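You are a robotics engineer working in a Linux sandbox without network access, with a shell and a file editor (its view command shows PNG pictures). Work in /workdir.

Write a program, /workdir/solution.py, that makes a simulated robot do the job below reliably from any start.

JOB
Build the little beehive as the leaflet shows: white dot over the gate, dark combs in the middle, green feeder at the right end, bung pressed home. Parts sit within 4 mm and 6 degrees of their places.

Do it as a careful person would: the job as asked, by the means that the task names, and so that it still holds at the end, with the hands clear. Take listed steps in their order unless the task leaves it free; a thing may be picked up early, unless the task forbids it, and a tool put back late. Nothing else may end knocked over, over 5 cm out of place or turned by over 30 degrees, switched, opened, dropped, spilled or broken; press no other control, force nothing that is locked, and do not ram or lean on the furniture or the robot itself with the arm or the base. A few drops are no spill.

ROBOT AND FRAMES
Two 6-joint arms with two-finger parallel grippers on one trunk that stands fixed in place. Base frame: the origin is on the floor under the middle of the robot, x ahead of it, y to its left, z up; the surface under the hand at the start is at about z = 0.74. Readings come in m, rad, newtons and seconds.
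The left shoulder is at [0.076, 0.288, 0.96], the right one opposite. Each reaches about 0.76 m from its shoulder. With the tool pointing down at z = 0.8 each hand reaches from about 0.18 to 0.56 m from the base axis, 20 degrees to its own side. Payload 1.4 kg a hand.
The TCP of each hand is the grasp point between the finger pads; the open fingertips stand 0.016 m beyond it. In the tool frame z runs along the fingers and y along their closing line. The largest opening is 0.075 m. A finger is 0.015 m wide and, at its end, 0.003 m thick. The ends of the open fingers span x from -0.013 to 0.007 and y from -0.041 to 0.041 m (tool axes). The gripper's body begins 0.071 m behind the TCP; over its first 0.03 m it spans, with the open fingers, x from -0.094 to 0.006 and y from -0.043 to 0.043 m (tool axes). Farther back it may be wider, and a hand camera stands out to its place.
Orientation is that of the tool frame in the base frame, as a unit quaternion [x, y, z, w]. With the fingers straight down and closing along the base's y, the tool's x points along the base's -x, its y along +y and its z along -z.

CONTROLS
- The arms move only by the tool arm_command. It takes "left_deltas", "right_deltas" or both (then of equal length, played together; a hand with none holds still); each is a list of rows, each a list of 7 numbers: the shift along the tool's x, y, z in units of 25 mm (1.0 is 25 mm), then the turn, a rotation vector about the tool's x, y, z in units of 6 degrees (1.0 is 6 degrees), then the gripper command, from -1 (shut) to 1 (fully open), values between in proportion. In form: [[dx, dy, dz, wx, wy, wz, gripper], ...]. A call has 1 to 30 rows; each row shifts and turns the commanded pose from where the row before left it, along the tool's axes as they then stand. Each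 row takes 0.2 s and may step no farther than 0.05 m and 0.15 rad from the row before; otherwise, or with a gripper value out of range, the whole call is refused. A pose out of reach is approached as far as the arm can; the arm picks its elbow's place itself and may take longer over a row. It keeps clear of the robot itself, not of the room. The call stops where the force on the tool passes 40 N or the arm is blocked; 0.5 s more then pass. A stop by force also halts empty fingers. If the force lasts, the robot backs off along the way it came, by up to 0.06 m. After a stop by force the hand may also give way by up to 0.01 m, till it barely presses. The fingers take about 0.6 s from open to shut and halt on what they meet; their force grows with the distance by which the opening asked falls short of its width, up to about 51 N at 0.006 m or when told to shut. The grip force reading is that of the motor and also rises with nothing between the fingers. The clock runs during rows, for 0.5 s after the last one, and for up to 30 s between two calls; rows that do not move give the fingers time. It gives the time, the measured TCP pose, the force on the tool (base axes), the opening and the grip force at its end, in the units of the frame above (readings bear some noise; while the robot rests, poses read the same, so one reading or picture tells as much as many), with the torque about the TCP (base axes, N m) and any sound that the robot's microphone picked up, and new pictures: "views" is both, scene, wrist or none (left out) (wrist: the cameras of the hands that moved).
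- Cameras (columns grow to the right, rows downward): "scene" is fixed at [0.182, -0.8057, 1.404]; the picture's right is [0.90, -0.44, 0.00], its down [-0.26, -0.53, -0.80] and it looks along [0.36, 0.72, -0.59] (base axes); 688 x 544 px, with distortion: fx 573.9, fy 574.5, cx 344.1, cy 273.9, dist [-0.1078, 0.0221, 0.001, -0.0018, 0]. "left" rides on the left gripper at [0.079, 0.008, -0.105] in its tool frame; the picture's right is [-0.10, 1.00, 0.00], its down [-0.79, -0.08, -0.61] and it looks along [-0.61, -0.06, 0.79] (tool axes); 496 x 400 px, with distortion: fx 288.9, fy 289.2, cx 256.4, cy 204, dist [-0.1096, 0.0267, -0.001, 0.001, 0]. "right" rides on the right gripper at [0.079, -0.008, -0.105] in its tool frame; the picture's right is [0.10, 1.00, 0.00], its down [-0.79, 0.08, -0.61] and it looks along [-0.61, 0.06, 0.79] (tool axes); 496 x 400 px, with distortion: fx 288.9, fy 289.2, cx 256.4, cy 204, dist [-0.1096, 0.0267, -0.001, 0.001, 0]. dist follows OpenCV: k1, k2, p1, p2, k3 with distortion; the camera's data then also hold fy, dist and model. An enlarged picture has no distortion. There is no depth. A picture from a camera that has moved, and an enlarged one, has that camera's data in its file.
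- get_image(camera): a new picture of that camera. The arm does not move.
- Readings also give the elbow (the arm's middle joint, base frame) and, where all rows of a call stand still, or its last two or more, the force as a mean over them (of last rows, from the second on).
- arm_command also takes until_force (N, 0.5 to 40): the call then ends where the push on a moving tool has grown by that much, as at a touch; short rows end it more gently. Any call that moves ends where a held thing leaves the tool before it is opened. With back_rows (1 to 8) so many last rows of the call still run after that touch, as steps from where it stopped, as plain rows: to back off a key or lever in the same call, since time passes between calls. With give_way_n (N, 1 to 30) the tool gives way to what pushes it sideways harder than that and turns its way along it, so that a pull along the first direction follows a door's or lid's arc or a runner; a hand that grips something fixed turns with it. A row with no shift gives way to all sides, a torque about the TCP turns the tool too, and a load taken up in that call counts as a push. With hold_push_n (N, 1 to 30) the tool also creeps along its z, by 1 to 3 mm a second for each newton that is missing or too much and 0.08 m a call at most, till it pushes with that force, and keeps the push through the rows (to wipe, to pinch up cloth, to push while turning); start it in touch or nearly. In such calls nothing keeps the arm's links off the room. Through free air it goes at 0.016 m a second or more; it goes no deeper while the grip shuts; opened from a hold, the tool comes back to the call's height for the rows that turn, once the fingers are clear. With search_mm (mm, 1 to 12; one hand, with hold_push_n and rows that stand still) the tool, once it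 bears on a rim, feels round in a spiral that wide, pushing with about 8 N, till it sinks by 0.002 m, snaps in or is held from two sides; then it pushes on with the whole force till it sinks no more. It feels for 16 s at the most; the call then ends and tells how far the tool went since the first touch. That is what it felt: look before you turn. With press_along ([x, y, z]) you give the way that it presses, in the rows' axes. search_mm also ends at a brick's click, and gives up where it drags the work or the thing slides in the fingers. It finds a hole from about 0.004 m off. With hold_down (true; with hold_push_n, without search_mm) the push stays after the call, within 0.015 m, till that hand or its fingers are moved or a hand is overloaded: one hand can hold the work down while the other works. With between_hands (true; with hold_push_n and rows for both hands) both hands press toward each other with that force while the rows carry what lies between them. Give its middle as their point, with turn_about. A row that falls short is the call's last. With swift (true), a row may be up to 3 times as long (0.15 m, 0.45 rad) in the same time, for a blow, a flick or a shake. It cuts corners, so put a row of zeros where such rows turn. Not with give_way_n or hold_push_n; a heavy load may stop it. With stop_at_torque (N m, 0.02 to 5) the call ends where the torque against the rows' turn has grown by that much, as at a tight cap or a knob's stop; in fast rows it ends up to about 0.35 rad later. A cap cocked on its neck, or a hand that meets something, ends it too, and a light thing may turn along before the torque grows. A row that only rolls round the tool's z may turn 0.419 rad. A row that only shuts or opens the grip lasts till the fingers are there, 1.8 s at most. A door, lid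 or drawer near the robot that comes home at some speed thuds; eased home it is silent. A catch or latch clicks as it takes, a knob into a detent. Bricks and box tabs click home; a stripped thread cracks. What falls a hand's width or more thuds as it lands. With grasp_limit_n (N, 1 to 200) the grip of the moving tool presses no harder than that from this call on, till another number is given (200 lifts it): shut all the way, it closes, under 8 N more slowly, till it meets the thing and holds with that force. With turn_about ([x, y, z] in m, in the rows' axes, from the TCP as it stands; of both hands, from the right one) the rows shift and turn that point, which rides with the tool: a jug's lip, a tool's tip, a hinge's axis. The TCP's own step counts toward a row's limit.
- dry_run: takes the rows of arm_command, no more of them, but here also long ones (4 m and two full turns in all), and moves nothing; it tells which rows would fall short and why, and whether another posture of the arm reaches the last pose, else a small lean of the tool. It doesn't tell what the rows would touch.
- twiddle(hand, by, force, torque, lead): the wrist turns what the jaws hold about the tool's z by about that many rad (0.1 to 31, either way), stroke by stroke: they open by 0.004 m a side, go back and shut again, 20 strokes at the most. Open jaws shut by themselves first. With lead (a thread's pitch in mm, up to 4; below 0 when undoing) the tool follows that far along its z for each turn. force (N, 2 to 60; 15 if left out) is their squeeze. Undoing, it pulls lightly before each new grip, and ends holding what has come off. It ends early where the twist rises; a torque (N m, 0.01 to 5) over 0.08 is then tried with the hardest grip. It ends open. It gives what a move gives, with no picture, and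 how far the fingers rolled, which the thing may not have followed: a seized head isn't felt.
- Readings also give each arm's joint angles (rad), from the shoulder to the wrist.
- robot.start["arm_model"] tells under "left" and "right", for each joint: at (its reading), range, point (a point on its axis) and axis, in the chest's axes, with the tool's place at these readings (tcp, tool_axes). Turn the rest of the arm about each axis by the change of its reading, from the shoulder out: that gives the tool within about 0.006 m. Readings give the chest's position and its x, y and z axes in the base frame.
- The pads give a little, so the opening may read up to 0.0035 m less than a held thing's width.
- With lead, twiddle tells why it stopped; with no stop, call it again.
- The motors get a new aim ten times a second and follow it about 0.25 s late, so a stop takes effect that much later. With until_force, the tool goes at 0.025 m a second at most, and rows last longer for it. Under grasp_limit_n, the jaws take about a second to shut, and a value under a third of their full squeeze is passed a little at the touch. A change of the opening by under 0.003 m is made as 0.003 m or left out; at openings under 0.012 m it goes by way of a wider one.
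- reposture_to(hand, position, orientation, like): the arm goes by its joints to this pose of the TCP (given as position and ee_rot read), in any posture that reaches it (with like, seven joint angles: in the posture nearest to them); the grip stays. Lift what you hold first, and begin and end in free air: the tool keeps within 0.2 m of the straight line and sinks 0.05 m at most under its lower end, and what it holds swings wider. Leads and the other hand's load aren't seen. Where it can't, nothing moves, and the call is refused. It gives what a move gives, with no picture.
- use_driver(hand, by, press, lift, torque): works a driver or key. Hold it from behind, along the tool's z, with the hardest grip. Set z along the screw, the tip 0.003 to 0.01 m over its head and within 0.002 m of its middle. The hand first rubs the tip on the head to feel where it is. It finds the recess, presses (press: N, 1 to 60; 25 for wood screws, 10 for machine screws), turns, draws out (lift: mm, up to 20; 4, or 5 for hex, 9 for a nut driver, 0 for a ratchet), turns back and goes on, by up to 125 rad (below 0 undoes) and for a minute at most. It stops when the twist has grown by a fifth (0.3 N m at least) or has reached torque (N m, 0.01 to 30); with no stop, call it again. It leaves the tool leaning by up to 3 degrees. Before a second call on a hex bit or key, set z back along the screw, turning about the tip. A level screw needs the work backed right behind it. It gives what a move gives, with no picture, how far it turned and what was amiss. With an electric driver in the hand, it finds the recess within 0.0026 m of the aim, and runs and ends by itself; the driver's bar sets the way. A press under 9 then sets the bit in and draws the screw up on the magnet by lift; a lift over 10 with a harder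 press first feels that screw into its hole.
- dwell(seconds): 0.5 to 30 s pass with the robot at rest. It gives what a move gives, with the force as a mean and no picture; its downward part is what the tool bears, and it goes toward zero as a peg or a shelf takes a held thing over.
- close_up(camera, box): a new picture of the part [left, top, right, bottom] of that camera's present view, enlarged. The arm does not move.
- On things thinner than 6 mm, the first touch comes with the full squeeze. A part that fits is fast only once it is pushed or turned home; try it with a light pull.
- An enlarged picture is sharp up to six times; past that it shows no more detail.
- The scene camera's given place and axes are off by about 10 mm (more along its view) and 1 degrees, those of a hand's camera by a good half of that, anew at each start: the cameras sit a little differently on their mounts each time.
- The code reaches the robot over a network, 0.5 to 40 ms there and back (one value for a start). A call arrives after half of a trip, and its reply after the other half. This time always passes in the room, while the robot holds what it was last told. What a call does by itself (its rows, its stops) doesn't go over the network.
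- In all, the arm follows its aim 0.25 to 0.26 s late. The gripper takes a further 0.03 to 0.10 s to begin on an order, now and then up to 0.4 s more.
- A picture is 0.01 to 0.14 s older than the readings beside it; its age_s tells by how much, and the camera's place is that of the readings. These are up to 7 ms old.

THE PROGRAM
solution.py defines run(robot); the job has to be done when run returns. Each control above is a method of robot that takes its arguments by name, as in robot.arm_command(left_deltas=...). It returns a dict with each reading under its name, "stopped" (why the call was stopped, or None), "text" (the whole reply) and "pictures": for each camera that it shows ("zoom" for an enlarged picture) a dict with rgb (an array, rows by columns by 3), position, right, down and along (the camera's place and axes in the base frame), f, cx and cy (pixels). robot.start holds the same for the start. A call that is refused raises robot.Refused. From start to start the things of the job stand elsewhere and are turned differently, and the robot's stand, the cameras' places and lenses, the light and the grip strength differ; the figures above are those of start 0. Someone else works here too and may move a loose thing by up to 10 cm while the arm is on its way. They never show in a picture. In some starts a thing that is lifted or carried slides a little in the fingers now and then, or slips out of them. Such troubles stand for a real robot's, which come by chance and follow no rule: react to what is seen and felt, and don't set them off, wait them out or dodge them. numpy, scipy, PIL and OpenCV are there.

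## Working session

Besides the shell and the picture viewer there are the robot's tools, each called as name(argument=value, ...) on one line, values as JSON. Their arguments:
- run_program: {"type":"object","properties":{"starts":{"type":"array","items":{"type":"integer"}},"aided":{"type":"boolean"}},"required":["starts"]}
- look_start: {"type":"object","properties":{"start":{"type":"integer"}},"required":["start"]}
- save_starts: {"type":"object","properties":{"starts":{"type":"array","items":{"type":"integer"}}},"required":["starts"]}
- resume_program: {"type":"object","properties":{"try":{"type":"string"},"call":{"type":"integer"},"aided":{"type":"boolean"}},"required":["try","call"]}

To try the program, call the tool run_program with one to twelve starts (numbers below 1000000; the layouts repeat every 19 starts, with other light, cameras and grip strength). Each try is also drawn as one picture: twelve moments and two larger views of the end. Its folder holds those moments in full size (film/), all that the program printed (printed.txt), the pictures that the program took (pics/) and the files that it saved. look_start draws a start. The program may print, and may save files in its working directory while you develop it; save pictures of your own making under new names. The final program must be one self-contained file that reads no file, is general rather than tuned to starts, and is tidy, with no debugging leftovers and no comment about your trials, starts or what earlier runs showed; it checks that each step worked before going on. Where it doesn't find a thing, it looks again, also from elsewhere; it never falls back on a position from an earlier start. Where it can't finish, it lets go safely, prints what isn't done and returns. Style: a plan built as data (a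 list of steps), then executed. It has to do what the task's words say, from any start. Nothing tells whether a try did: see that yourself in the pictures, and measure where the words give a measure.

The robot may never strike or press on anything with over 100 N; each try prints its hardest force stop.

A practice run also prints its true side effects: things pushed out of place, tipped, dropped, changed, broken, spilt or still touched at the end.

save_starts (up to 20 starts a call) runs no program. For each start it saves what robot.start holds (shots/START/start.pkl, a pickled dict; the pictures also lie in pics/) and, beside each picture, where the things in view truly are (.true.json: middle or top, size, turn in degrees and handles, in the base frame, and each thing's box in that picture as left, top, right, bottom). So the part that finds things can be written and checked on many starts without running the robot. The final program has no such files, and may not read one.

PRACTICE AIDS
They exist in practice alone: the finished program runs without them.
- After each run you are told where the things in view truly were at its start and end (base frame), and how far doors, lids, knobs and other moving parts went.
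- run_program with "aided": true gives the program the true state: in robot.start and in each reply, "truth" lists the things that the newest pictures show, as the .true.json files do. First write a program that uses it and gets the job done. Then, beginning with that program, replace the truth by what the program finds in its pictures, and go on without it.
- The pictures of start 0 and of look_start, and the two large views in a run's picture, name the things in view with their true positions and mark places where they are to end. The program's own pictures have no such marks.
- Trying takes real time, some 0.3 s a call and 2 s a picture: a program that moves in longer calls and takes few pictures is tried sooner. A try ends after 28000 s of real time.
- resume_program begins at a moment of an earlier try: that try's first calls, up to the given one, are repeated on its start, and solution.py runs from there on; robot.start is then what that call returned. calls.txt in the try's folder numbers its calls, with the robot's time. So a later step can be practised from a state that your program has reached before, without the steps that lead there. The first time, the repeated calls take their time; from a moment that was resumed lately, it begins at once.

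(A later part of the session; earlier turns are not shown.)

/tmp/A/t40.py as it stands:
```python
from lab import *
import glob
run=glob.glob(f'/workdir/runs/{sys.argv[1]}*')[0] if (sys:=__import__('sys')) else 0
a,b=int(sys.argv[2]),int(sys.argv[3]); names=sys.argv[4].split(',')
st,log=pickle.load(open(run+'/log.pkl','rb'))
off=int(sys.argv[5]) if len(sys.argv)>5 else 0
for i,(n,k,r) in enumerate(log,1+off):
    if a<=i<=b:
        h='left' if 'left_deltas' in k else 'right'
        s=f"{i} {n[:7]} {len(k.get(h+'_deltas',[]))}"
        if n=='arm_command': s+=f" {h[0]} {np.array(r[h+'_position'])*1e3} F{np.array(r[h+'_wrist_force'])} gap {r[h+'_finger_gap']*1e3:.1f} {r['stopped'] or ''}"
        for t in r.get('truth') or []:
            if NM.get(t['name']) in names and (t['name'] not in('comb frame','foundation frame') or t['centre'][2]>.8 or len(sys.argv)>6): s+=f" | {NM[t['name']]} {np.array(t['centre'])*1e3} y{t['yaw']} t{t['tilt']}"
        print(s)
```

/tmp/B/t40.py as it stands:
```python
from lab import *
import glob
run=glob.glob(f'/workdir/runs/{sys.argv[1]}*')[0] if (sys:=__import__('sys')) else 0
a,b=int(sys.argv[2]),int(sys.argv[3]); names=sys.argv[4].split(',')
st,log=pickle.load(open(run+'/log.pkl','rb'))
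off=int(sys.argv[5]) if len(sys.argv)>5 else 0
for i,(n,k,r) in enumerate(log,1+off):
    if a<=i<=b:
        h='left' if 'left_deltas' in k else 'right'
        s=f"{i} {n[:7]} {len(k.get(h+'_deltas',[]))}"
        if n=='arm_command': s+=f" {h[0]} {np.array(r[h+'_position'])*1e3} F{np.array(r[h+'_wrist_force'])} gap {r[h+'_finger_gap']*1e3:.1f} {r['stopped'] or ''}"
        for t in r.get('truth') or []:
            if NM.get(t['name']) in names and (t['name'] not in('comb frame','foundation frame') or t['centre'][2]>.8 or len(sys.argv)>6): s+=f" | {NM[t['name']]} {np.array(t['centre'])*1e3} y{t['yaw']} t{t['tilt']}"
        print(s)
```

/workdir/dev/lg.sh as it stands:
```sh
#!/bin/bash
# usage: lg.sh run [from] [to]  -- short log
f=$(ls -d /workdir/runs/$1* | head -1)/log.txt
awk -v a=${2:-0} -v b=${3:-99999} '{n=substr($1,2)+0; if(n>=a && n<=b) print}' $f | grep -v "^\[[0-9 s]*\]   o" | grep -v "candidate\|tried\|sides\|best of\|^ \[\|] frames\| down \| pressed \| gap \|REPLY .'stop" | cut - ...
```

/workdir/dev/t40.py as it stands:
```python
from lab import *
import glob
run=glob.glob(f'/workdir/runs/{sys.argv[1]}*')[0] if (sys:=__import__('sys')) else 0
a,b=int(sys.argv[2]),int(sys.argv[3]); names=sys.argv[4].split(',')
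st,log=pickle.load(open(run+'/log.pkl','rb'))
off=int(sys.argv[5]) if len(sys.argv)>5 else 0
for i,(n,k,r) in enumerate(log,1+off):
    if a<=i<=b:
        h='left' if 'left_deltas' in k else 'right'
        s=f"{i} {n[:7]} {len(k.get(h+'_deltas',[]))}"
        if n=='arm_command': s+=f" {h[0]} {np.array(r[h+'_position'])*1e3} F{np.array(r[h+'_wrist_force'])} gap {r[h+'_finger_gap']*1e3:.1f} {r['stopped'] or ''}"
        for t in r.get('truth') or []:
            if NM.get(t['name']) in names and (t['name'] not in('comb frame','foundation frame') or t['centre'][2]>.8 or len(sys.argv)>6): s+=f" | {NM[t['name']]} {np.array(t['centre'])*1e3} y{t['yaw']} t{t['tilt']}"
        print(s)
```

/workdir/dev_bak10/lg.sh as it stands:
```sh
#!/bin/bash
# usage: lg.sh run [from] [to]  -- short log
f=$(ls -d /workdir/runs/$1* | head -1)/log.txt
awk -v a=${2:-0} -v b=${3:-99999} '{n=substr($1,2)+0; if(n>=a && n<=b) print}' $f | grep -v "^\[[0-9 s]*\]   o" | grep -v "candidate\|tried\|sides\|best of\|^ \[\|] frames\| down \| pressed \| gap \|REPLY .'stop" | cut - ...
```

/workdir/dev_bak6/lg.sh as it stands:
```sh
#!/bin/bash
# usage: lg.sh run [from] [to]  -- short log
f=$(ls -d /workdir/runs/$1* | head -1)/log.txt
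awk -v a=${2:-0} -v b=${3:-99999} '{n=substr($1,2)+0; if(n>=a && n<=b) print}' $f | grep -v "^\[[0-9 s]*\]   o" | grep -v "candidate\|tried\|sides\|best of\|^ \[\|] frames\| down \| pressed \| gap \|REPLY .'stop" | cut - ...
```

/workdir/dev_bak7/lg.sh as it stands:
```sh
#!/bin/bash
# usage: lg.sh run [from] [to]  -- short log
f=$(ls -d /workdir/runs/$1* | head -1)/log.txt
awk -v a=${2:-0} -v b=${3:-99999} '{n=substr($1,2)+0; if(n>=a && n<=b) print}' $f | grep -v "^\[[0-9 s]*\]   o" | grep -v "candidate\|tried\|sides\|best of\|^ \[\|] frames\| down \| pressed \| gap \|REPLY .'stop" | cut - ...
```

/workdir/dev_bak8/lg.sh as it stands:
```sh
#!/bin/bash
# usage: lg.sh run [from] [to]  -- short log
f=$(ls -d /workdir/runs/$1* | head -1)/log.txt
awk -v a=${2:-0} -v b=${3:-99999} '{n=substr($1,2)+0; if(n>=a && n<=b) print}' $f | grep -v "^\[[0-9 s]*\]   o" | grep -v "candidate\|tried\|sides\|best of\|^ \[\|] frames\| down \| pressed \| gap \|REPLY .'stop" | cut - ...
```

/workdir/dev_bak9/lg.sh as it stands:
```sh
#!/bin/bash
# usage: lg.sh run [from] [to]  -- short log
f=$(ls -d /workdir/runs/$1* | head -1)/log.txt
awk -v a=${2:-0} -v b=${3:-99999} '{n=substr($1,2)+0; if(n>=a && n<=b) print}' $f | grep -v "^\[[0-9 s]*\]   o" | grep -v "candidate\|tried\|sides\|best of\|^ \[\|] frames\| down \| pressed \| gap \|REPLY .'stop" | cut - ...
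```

```bash
cd /workdir/dev; ./lg.sh 049_start2144 31 235 | cut -c1-190;  ./lg.sh 049_start2144 571 850 | cut -c1-190
```

```text
[31 89s 140] FOUND  box 2,0[14] roo 2,1 rac 2,0 com 3,0 fou 2,0 fou 2,0 fee 3,0 com 2,0 fou 2,0 flo 2,-0[23] cro 1,0 gat 2,0 gat 2,0 bun 2,-10 scene [
[31 89s 268] site [654.5  22.9] -114.6963028935579 [ 1.3 11.  21.8 10.2  4.  10.1 10.1  2.1  2.7  1.7  1.7 16.7]
[31 89s 268] ROUTE floor (699,106,740,-96) l35s[-34 -68]>(655,23,740,-115) 0.6
[40 142s 316] at grasp [-0.3 -0.4 -0.5 -0.1  0.1 -0.1]
[53 158s 354] site [656.5  23.8] -114.08410080463925 [ 0.5 11.  23.4 10.2  4.1 10.1 10.1  2.2  2.8  1.7  1.7 17.2]
[54 158s 361] ROUTE gate (534,148,745,85) l12[0 0]>(478,157,740,68)r54[0 0]>(594,52,759,66) 10.9
[62 179s 377] at grasp [ 1.3  0.1 -0.  -0.2 -0.5  0.2]
[76 196s 409] ROUTE gate (478,159,739,68) r54[0 0]>(595,51,759,66) 1.4
[82 223s 433] stray floor
[84 223s 438] MISHAP something has been moved
[85 223s 448] site [668.4  13.6] -113.89504513756643 [ 0.5  2.9 21.2 10.4  4.1 10.3 10.3  2.7  2.9  1.7  1.8 29.9]
[102 296s 513] ROUTE gate (478,158,740,68) r54[0 0]>(607,41,758,66) 2.9
[110 317s 537] at grasp [-0.5  0.1  0.1 -0.5  0.2 -0.2]
[123 336s 570] aimed [0.3] [ 1.3 -1.1  6.5 -0.7 -0.4 -0.1] | err [-0.5  0.  -0.5] t1
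[124 338s 573] dipped [-0.4  0.7 -2.7 -0.2  0.1 -0.1] | err [-0.3 -1.1 -1.6] t1
[125 339s 575] dipped [ -0.8   1.6 -11.3  -0.    0.4  -0. ] | err [-0.3 -1.  -2.2] t1
[132 347s 590] left [-0.  -0.2 -0.3  0.1 -0.1 -0.2] | err [ 0.4  0.3 -0.8] t0
[133 347s 612] site [648.6  19.8] -112.79570575096805 [ 4.3 20.6 10.2  4.1 10.1 10.1  2.6  2.2  1.6  1.8 16.7]
[133 347s 612] ROUTE floor (683,7,740,-114) l45s[-34 -68]>(649,20,740,-113) 3.3
[147 408s 665] at grasp [-14.9   7.1 -19.9   2.2   5.3  -0.2]
[147 408s 665] MISHAP the fingers did not get to the floor
[150 413s 692] site [654.1  20.7] -114.39202233413845 [ 3.9 21.1 10.2  4.1 10.2 10.1  2.3  2.6  1.7  1.7 16.7]
[150 413s 692] ROUTE floor (683,7,740,-114) l45s[ 34 -68]>(654,21,740,-114) 3.2
[161 449s 723] at grasp [-13.2   6.5 -20.4   2.2   4.2   0.2]
[161 449s 723] MISHAP the fingers did not get to the floor
[164 454s 747] site [653.   19.4] -113.88653921246001 [ 4.7 21.3 10.2  4.1 10.1 10.1  2.5  2.4  1.7  1.7 16.7]
[164 454s 748] ROUTE floor (683,8,740,-114) l35s[-34 -68]>(653,19,740,-114) 4.0
[175 490s 777] at grasp [-13.8   5.  -17.    2.    4.5   0.1]
[175 490s 777] MISHAP the fingers did not get to the floor
[178 495s 803] site [644.5  18.3] -111.03269820143429 [ 5.4 20.9 10.1  4.1 10.  10.   2.9  2.   1.4  1.8 16.8]
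[178 495s 803] ROUTE floor (683,8,740,-114) l35s[ 34 -68]>(644,18,740,-111) 4.2
[179 518s 818] NIS left 34
[189 532s 834] at grasp [-14.1   8.4 -14.9   2.7   6.   -0. ]
[189 532s 834] MISHAP the fingers did not get to the floor
[192 537s 863] site [646.9  20. ] -112.2133191444816 [ 7.  28.  10.1  4.1 10.1 10.   2.7  2.1  1.4  1.8 16.7]
[192 537s 863] ROUTE floor (683,8,740,-114) l54s[-125  -15]>(647,20,740,-112) 5.8
[200 572s 888] at grasp [-0.9 -1.  -0.4  0.5  0.2 -0.2]
[212 586s 914] site [649.3  20. ] -110.76336323539822 [ 0.7 21.  10.2  4.2 10.1 10.1  2.5  2.1  1.6  1.7 18.4]
[213 586s 918] ROUTE box (722,489,739,74) l62[-34  66]>(734,410,740,-10)l62[-111    0]>(666,14,758,-111) 20.9
[220 607s 932] at grasp [-1.8 -1.1 -0.1 -0.6  0.6 -0.3]
[235 629s 970] ROUTE box (735,410,740,-10) l62[-111    0]>(666,14,758,-111) 7.1
[571 1263s 1644] ROUTE bung (504,26,740,-17) l62[-7 -6]>(666,13,879,-71) 1.7
[578 1279s 1654] at grasp [ 1.  -0.2 -0.4  0.3  0.3 -0.1]
[591 1301s 1675] aimed [0.8] [ 0.6 -0.   7.   0.6  0.5 -0.1] | err [-2.1 -1.9  0.5] t2
[592 1303s 1676] dipped [-0.1 -0.8 -6.2 -0.2  1.1 -0.2] | err [-1.2 -0.8 -0.7] t3
[593 1304s 1678] dipped [  0.3  -0.4 -13.3  -0.4   1.3  -0.1] | err [-0.7 -0.2 -0.8] t3
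[600 1313s 1686] left [ 0.1 -0.1  0.5  0.4  0.4  0. ] | err [-0.2  0.   0. ] t0
[605 1320s 1693] over 0.3817012192242754 [-0.4 -0.6 -7.  -0.9 -0.6 -0. ]
[606 1322s 1694] touch [-1.6 -0.4 -1.4 -1.  -0.6 -0.1] | err [-0.2 -0.  -0.1] t0
[607 1325s 1697] REPLY {'heard': 'snap'}
[607 1325s 1697] MISHAP stopped in row 14 (left hand): the arm was blocked (hand on something outside); the commanded pose is now the measured one
[610 1329s 1702] ROUTE roof (756,-341,739,97) r70[39  0]~50>(667,14,856,-111) 17.4
[622 1366s 1720] at grasp [-0.3  0.7 -1.7 -0.1 -0.2  0.2]
[623 1368s 1722] MISHAP the fingers missed the roof
[627 1374s 1726] stray roof
[644 1432s 1758] ROUTE roof (763,-354,740,107) r70[39  0]~50>(667,14,856,-111) 19.8
[654 1456s 1771] at grasp [ 0.1  0.3 -1.5  0.1 -0.4  0.1]
[655 1457s 1772] MISHAP the fingers missed the roof
[659 1463s 1776] stray roof
[677 1525s 1811] ROUTE roof (774,-367,740,118) r70[39  0]~28>(667,14,856,-111) 17.6
[690 1554s 1828] at grasp [ -8.7   1.  -26.9   0.7   1.8   1.1]
[690 1554s 1828] MISHAP the fingers did not get to the roof
[692 1556s 1831] stray roof
[711 1622s 1871] ROUTE roof (781,-368,740,116) r70[39  0]~28>(667,14,856,-111) 21.0
[723 1649s 1888] at grasp [ -7.9   0.9 -29.9   0.2   3.6  -0.3]
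[723 1649s 1888] MISHAP the fingers did not get to the roof
[741 1714s 1930] ROUTE roof (789,-370,740,115) r70[39  0]~50>(667,14,856,-111) 27.8
[751 1739s 1948] at grasp [-0.1  0.3 -1.4  0.1 -0.2 -0.1]
[752 1740s 1949] MISHAP the fingers missed the roof
[771 1807s 1992] ROUTE roof (802,-384,740,126) r70[39  0]~28>(667,14,856,-111) 26.2
[783 1834s 2010] at grasp [ -6.6   1.4 -26.3   0.4   1.5  -0.7]
[783 1834s 2010] MISHAP the fingers did not get to the roof
[801 1899s 2049] ROUTE roof (808,-385,740,125) r70[39  0]~50>(667,14,856,-111) 34.6
[812 1925s 2066] at grasp [ 0.9  1.   0.7 -0.3 -0.  -0.4]
[813 1927s 2067] MISHAP stopped in row 3 (right hand): the held thing left the tool; the commanded pose is now the measured one
[824 1962s 2095] MISHAP the roof is not where it was
[843 2021s 2147] ROUTE roof (842,-390,740,-6) r70[-39   0]>(667,14,856,69) 12.1
```

```bash
cd /workdir/dev; awk '{n=substr($1,2)+0; if((n>=610 && n<=628)||(n>=677&&n<=693)) print}' ../runs/049_start2144/log.txt | grep "  o"| cut -c1-150; python3 t40.py 049_start2144 614 626 roof,rack | grep arm_; python3 t40.py 049_start2144 679 692 roof,rack | grep arm_; sed -n 60,168p s1_kin.py
```

```text
[610 1329s 1701]   o267  
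[616 1358s 1715]   o268  
[618 1358s 1717]   o269  righ[ 2.1 -0.1  0.6  0.1  0.  -0.1] 
[627 1374s 1726]   o271 roo:0.6/95/0.1 roof[ 6.4 -3.9 -2.4 -0.4  3.   8.4] 
[628 1374s 1727]   o272  
[681 1540s 1819]   o288  
[683 1540s 1821]   o289  
[692 1556s 1831]   o291 roo:0.1/129/0.1 BAD roof
[692 1556s 1831]   o292  
[693 1556s 1833]   o293  
614 arm_com 30 r [ 738.1 -341.2  876. ] F[-7.9 -1.1  1.1] gap 74.9  | roof [ 749. -342.  785.] y-84.0 t0 | rack [ 521. -246.  789.] y-98.0 t0
615 arm_com 6 r [ 746.9 -333.   865.1] F[ 2.8 -0.3 -1.1] gap 74.9  | roof [ 749. -342.  785.] y-84.0 t0 | rack [ 521. -246.  789.] y-98.0 t0
619 arm_com 6 r [ 745.6 -330.1  863.6] F[-3.7 -0.9 -0.8] gap 74.9  | roof [ 749. -342.  785.] y-84.0 t0 | rack [ 521. -246.  789.] y-98.0 t0
620 arm_com 6 r [ 747.6 -330.1  870.5] F[1.5 0.1 0.1] gap 74.9  | roof [ 749. -342.  785.] y-84.0 t0 | rack [ 521. -246.  789.] y-98.0 t0
621 arm_com 9 r [ 747.2 -329.6  833.8] F[ 0.8  0.8 -0.2] gap 74.9  | roof [ 749. -342.  785.] y-84.0 t0 | rack [ 521. -246.  789.] y-98.0 t0
622 arm_com 6 r [ 747.1 -329.5  833.4] F[-4.6 -0.5  0.3] gap 74.9  | roof [ 749. -342.  785.] y-84.0 t0 | rack [ 521. -246.  789.] y-98.0 t0
623 arm_com 3 r [ 745.4 -331.5  833.6] F[-3.1 -0.1  0. ] gap 51.0  | roof [ 754. -355.  785.] y-73.0 t0 | rack [ 521. -246.  789.] y-98.0 t0
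624 arm_com 3 r [ 745.7 -330.7  832.9] F[-1.5 -0.5 -1.1] gap 65.0  | roof [ 755. -355.  785.] y-73.0 t0 | rack [ 521. -246.  789.] y-98.0 t0
625 arm_com 9 r [ 747.5 -330.7  878.3] F[5.5 0.1 0.3] gap 65.0  | roof [ 756. -355.  785.] y-73.0 t0 | rack [ 521. -246.  789.] y-98.0 t0
626 arm_com 9 r [ 748.9 -330.2  923.5] F[-2.4  0.4 -0.3] gap 65.0  | roof [ 756. -355.  785.] y-73.0 t0 | rack [ 521. -246.  789.] y-98.0 t0
679 arm_com 30 r [ 752.7 -349.1  867.4] F[ 0.2 -0.4  2.2] gap 74.9  | roof [ 766. -368.  785.] y-62.0 t0 | rack [ 521. -246.  789.] y-98.0 t0
680 arm_com 5 r [ 752.4 -344.9  868.8] F[2.8 0.4 0.6] gap 74.9  | roof [ 766. -368.  785.] y-62.0 t0 | rack [ 521. -246.  789.] y-98.0 t0
684 arm_com 6 r [ 754.6 -344.3  872.6] F[-0.9  0.4  0.5] gap 74.9  | roof [ 766. -368.  785.] y-62.0 t0 | rack [ 521. -246.  789.] y-98.0 t0
685 arm_com 9 r [ 755.6 -342.2  856.4] F[-11.4  -0.2   5.4] gap 74.9  | roof [ 767. -368.  785.] y-63.0 t0 | rack [ 521. -246.  789.] y-98.0 t0
686 arm_com 6 r [ 757.7 -342.5  857.1] F[-12.1   0.1   4.5] gap 74.9  | roof [ 769. -368.  785.] y-63.0 t0 | rack [ 521. -246.  789.] y-98.0 t0
687 arm_com 6 r [ 758.6 -342.9  856.3] F[-6.3  0.2  7.5] gap 74.9  | roof [ 769. -368.  785.] y-63.0 t0 | rack [ 521. -246.  789.] y-98.0 t0
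688 arm_com 6 r [ 758.8 -343.3  855.1] F[-3.7 -0.1  8.5] gap 74.9  | roof [ 769. -368.  785.] y-63.0 t0 | rack [ 521. -246.  789.] y-98.0 t0
689 arm_com 6 r [ 758.3 -344.5  856.2] F[ 0.5 -0.5  8.3] gap 74.9  | roof [ 769. -368.  785.] y-63.0 t0 | rack [ 521. -246.  789.] y-98.0 t0
690 arm_com 6 r [ 761.7 -342.6  858.6] F[-1.2  1.1  7.8] gap 74.9  | roof [ 773. -369.  785.] y-64.0 t0 | rack [ 521. -246.  789.] y-98.0 t0
691 arm_com 10 r [ 762.4 -342.3  887.8] F[-0.9 -0.2 -0.9] gap 74.9  | roof [ 773. -369.  785.] y-64.0 t0 | rack [ 521. -246.  789.] y-98.0 t0


def wrap(a, period=2 * math.pi):
    return (a + period / 2) % period - period / 2


def unit(v):
    v = np.asarray(v, float)
    return v / (np.linalg.norm(v, axis=-1, keepdims=True) + 1e-12)


def gap(A, B):
    """Distance and angle between two poses."""
    return np.linalg.norm(A[:3, 3] - B[:3, 3]), np.linalg.norm(rotvec(A[:3, :3].T @ B[:3, :3]))


def nudge(d):
    return pose(d[:3], rot(d[3:]))


def twist(A, B):
    """The shift and turn, in the axes of one pose, that lead to another."""
    D = inv(A) @ B
    return np.r_[D[:3, 3], rotvec(D[:3, :3])]


def adjoint(T):
    R = T[:3, :3]
    return np.block([[R, np.cross(T[:3, 3], R.T).T], [0 * R, R]])


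def blend(A, B, t):
    R = A[:3, :3] @ rot(t * rotvec(A[:3, :3].T @ B[:3, :3]))
    return pose(A[:3, 3] + t * (B[:3, 3] - A[:3, 3]), R)


# ---------------------------------------------------------------- arm kinematics

SIDE = {"left": 1.0, "right": -1.0}
OTHER = {"left": "right", "right": "left"}
UPPER, FORE, BEND, WRIST, HIP = 0.264, 0.2523, 0.24, 0.0744, 0.02
LIMBS = ((UPPER, 42, 0), (FORE, 38, 25), (WRIST, 35, 45))
TCP = np.array([0.044, 0.0, 0.1658])
LOW = np.array([-2.5, -1.53, 0.24, -1.535, -1.535, -2.059])
HIGH = np.array([2.5, 2.05, 3.05, 1.535, 1.535, 2.059])


def shoulder(hand):
    return np.array([0.06, 0.3 * SIDE[hand], 0.96])


def joints_of(hand, angles):
    """The six moving joints, with the same signs for both arms."""
    s, q = -SIDE[hand], angles
    return np.array([s * q[0], q[1], q[3], q[4], s * (q[5] - math.pi / 2), s * q[6]])


def chain(hand, q):
    """For joint angles (..., 6): the tool pose, and a point on each joint's axis with the axis itself."""
    q = np.asarray(q, float)
    c, s = np.cos(q)[..., None], np.sin(q)[..., None]
    out = c[..., 0, :] * [1, 0, 0] + s[..., 0, :] * [0, 1, 0]
    across = np.cross(UP, out)
    points = [shoulder(hand) + 0 * out, shoulder(hand) + HIP * out]
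    for length, a in ((UPPER, q[..., 1:2]), (FORE, q[..., 1:2] + q[..., 2:3] - BEND), (WRIST, q[..., 1:4].sum(-1)[..., None])):
        along = np.sin(a) * out + np.cos(a) * UP
        points.append(points[-1] + length * along)
    hinge = np.cross(across, along)
    y, z = c[..., 4, :] * across + s[..., 4, :] * along, c[..., 4, :] * along - s[..., 4, :] * across
    T = np.zeros(q.shape[:-1] + (4, 4))
    T[..., :3, :3] = np.stack([c[..., 5, :] * hinge + s[..., 5, :] * y, c[..., 5, :] * y - s[..., 5, :] * hinge, z], -1)
    T[..., :3, 3], T[..., 3, 3] = points[-1] + T[..., :3, :3] @ TCP, 1.0
    return T, np.stack(points + points[-1:], -2), np.stack([UP + 0 * out, across, across, across, hinge, z], -2)


def fk(hand, q):
    return chain(hand, q)[0]


def jacobian(hand, q):
    T, points, axes = chain(hand, q)
    return np.vstack([np.cross(axes, T[:3, 3] - points).T, axes.T])


def ik(hand, T, offset=0.0):
    """Joint readings for tool poses (..., 4, 4), and their least margin to a limit in rad."""
    R = T[..., :3, :3]
    w = T[..., :3, 3] - R @ TCP - shoulder(hand)
    q0 = np.arctan2(w[..., 1], w[..., 0])
    c, s = np.cos(q0)[..., None], np.sin(q0)[..., None]
    out, across, up = c * R[..., 0, :] + s * R[..., 1, :], c * R[..., 1, :] - s * R[..., 0, :], R[..., 2, :]
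    pitch = np.arctan2(out[..., 2], up[..., 2]) % (2 * math.pi)
    q4 = -np.arcsin(np.clip(across[..., 2], -1, 1))
    q5 = np.arctan2(across[..., 0], across[..., 1])
    r = np.hypot(w[..., 0], w[..., 1]) - HIP - WRIST * np.sin(pitch)
    z = w[..., 2] - WRIST * np.cos(pitch)
    cosine = (r * r + z * z - UPPER ** 2 - FORE ** 2) / (2 * UPPER * FORE)
    bend = np.arccos(np.clip(cosine, -1, 1))
    q1 = np.arctan2(r, z) - np.arctan2(FORE * np.sin(bend), UPPER + FORE * np.cos(bend))
    q = np.stack([q0, q1, bend + BEND, pitch - q1 - bend - BEND, q4, q5], -1) - offset
    margin = np.minimum(q - LOW, HIGH - q)
    reserve = UPPER + FORE - np.hypot(r, z) - 0.003  # an arm that is nearly straight cannot be steered
    margin[..., 2] = np.minimum(HIGH[2] - q[..., 2], np.minimum(8 * reserve, 30 * reserve))
    return q, margin.min(-1)


def tool_axes(heading, lean=0.0, side=0.0):
    """Fingers down and leaning towards the heading; the camera trails behind."""
    return rz(heading) @ ry(math.pi - lean) @ rx(side)
```

```bash
cd /workdir; ls; cp -r dev dev_bak11; wc -l dev/s*.py; cat dev/build.py
```

```text
dev
dev_bak1
dev_bak10
dev_bak2
dev_bak3
dev_bak4
dev_bak5
dev_bak6
dev_bak7
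dev_bak8
dev_bak9
lay.py
pics
runs
shots
solution.py
start0
   168 dev/s1_kin.py
   185 dev/s2_shape.py
   381 dev/s3_see.py
   354 dev/s4_arm.py
   127 dev/s5_find.py
   511 dev/s6_plan.py
   410 dev/s7_cell.py
   475 dev/s8_job.py
     7 dev/sh.py
    14 dev/sheet.py
     8 dev/sr.py
    16 dev/st.py
     4 dev/stub.py
  2660 total
import re,sys
HEAD='''"""Builds the beehive: floor, gate, box, combs, foundations, feeder, crown board, bung and roof.

The parts are found by their colours and then tracked by fitting solid models to the edges in the pictures,
which also tells how far off the readings of the soft arms are. The plan is the list in leaflet_steps().
"""
import contextlib
import itertools
import math

import cv2
import numpy as np
from scipy.optimize import linear_sum_assignment
from scipy.spatial import ConvexHull
from scipy.spatial.transform import Rotation
'''
out=HEAD
for f in 's1_kin s2_shape s3_see s4_arm s5_find s6_plan s7_cell s8_job'.split():
    L=[l for l in open(f'/workdir/dev/{f}.py').read().split('\n') if not l.endswith('#dev') and not re.match(r'(import|from) ',l)]
    out+='\n\n'+'\n'.join(L).strip('\n')+'\n'
out=re.sub(r'\n{3,}(    )',r'\n\n\1',out)
out=re.sub(r'\n{4,}','\n\n\n',out).replace('reply = self.reply =','reply =')
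compile(out,'solution.py','exec')
open(sys.argv[1] if len(sys.argv)>1 else '/workdir/solution.py','w').write(out)
print(out.count('\n'),'lines')
```

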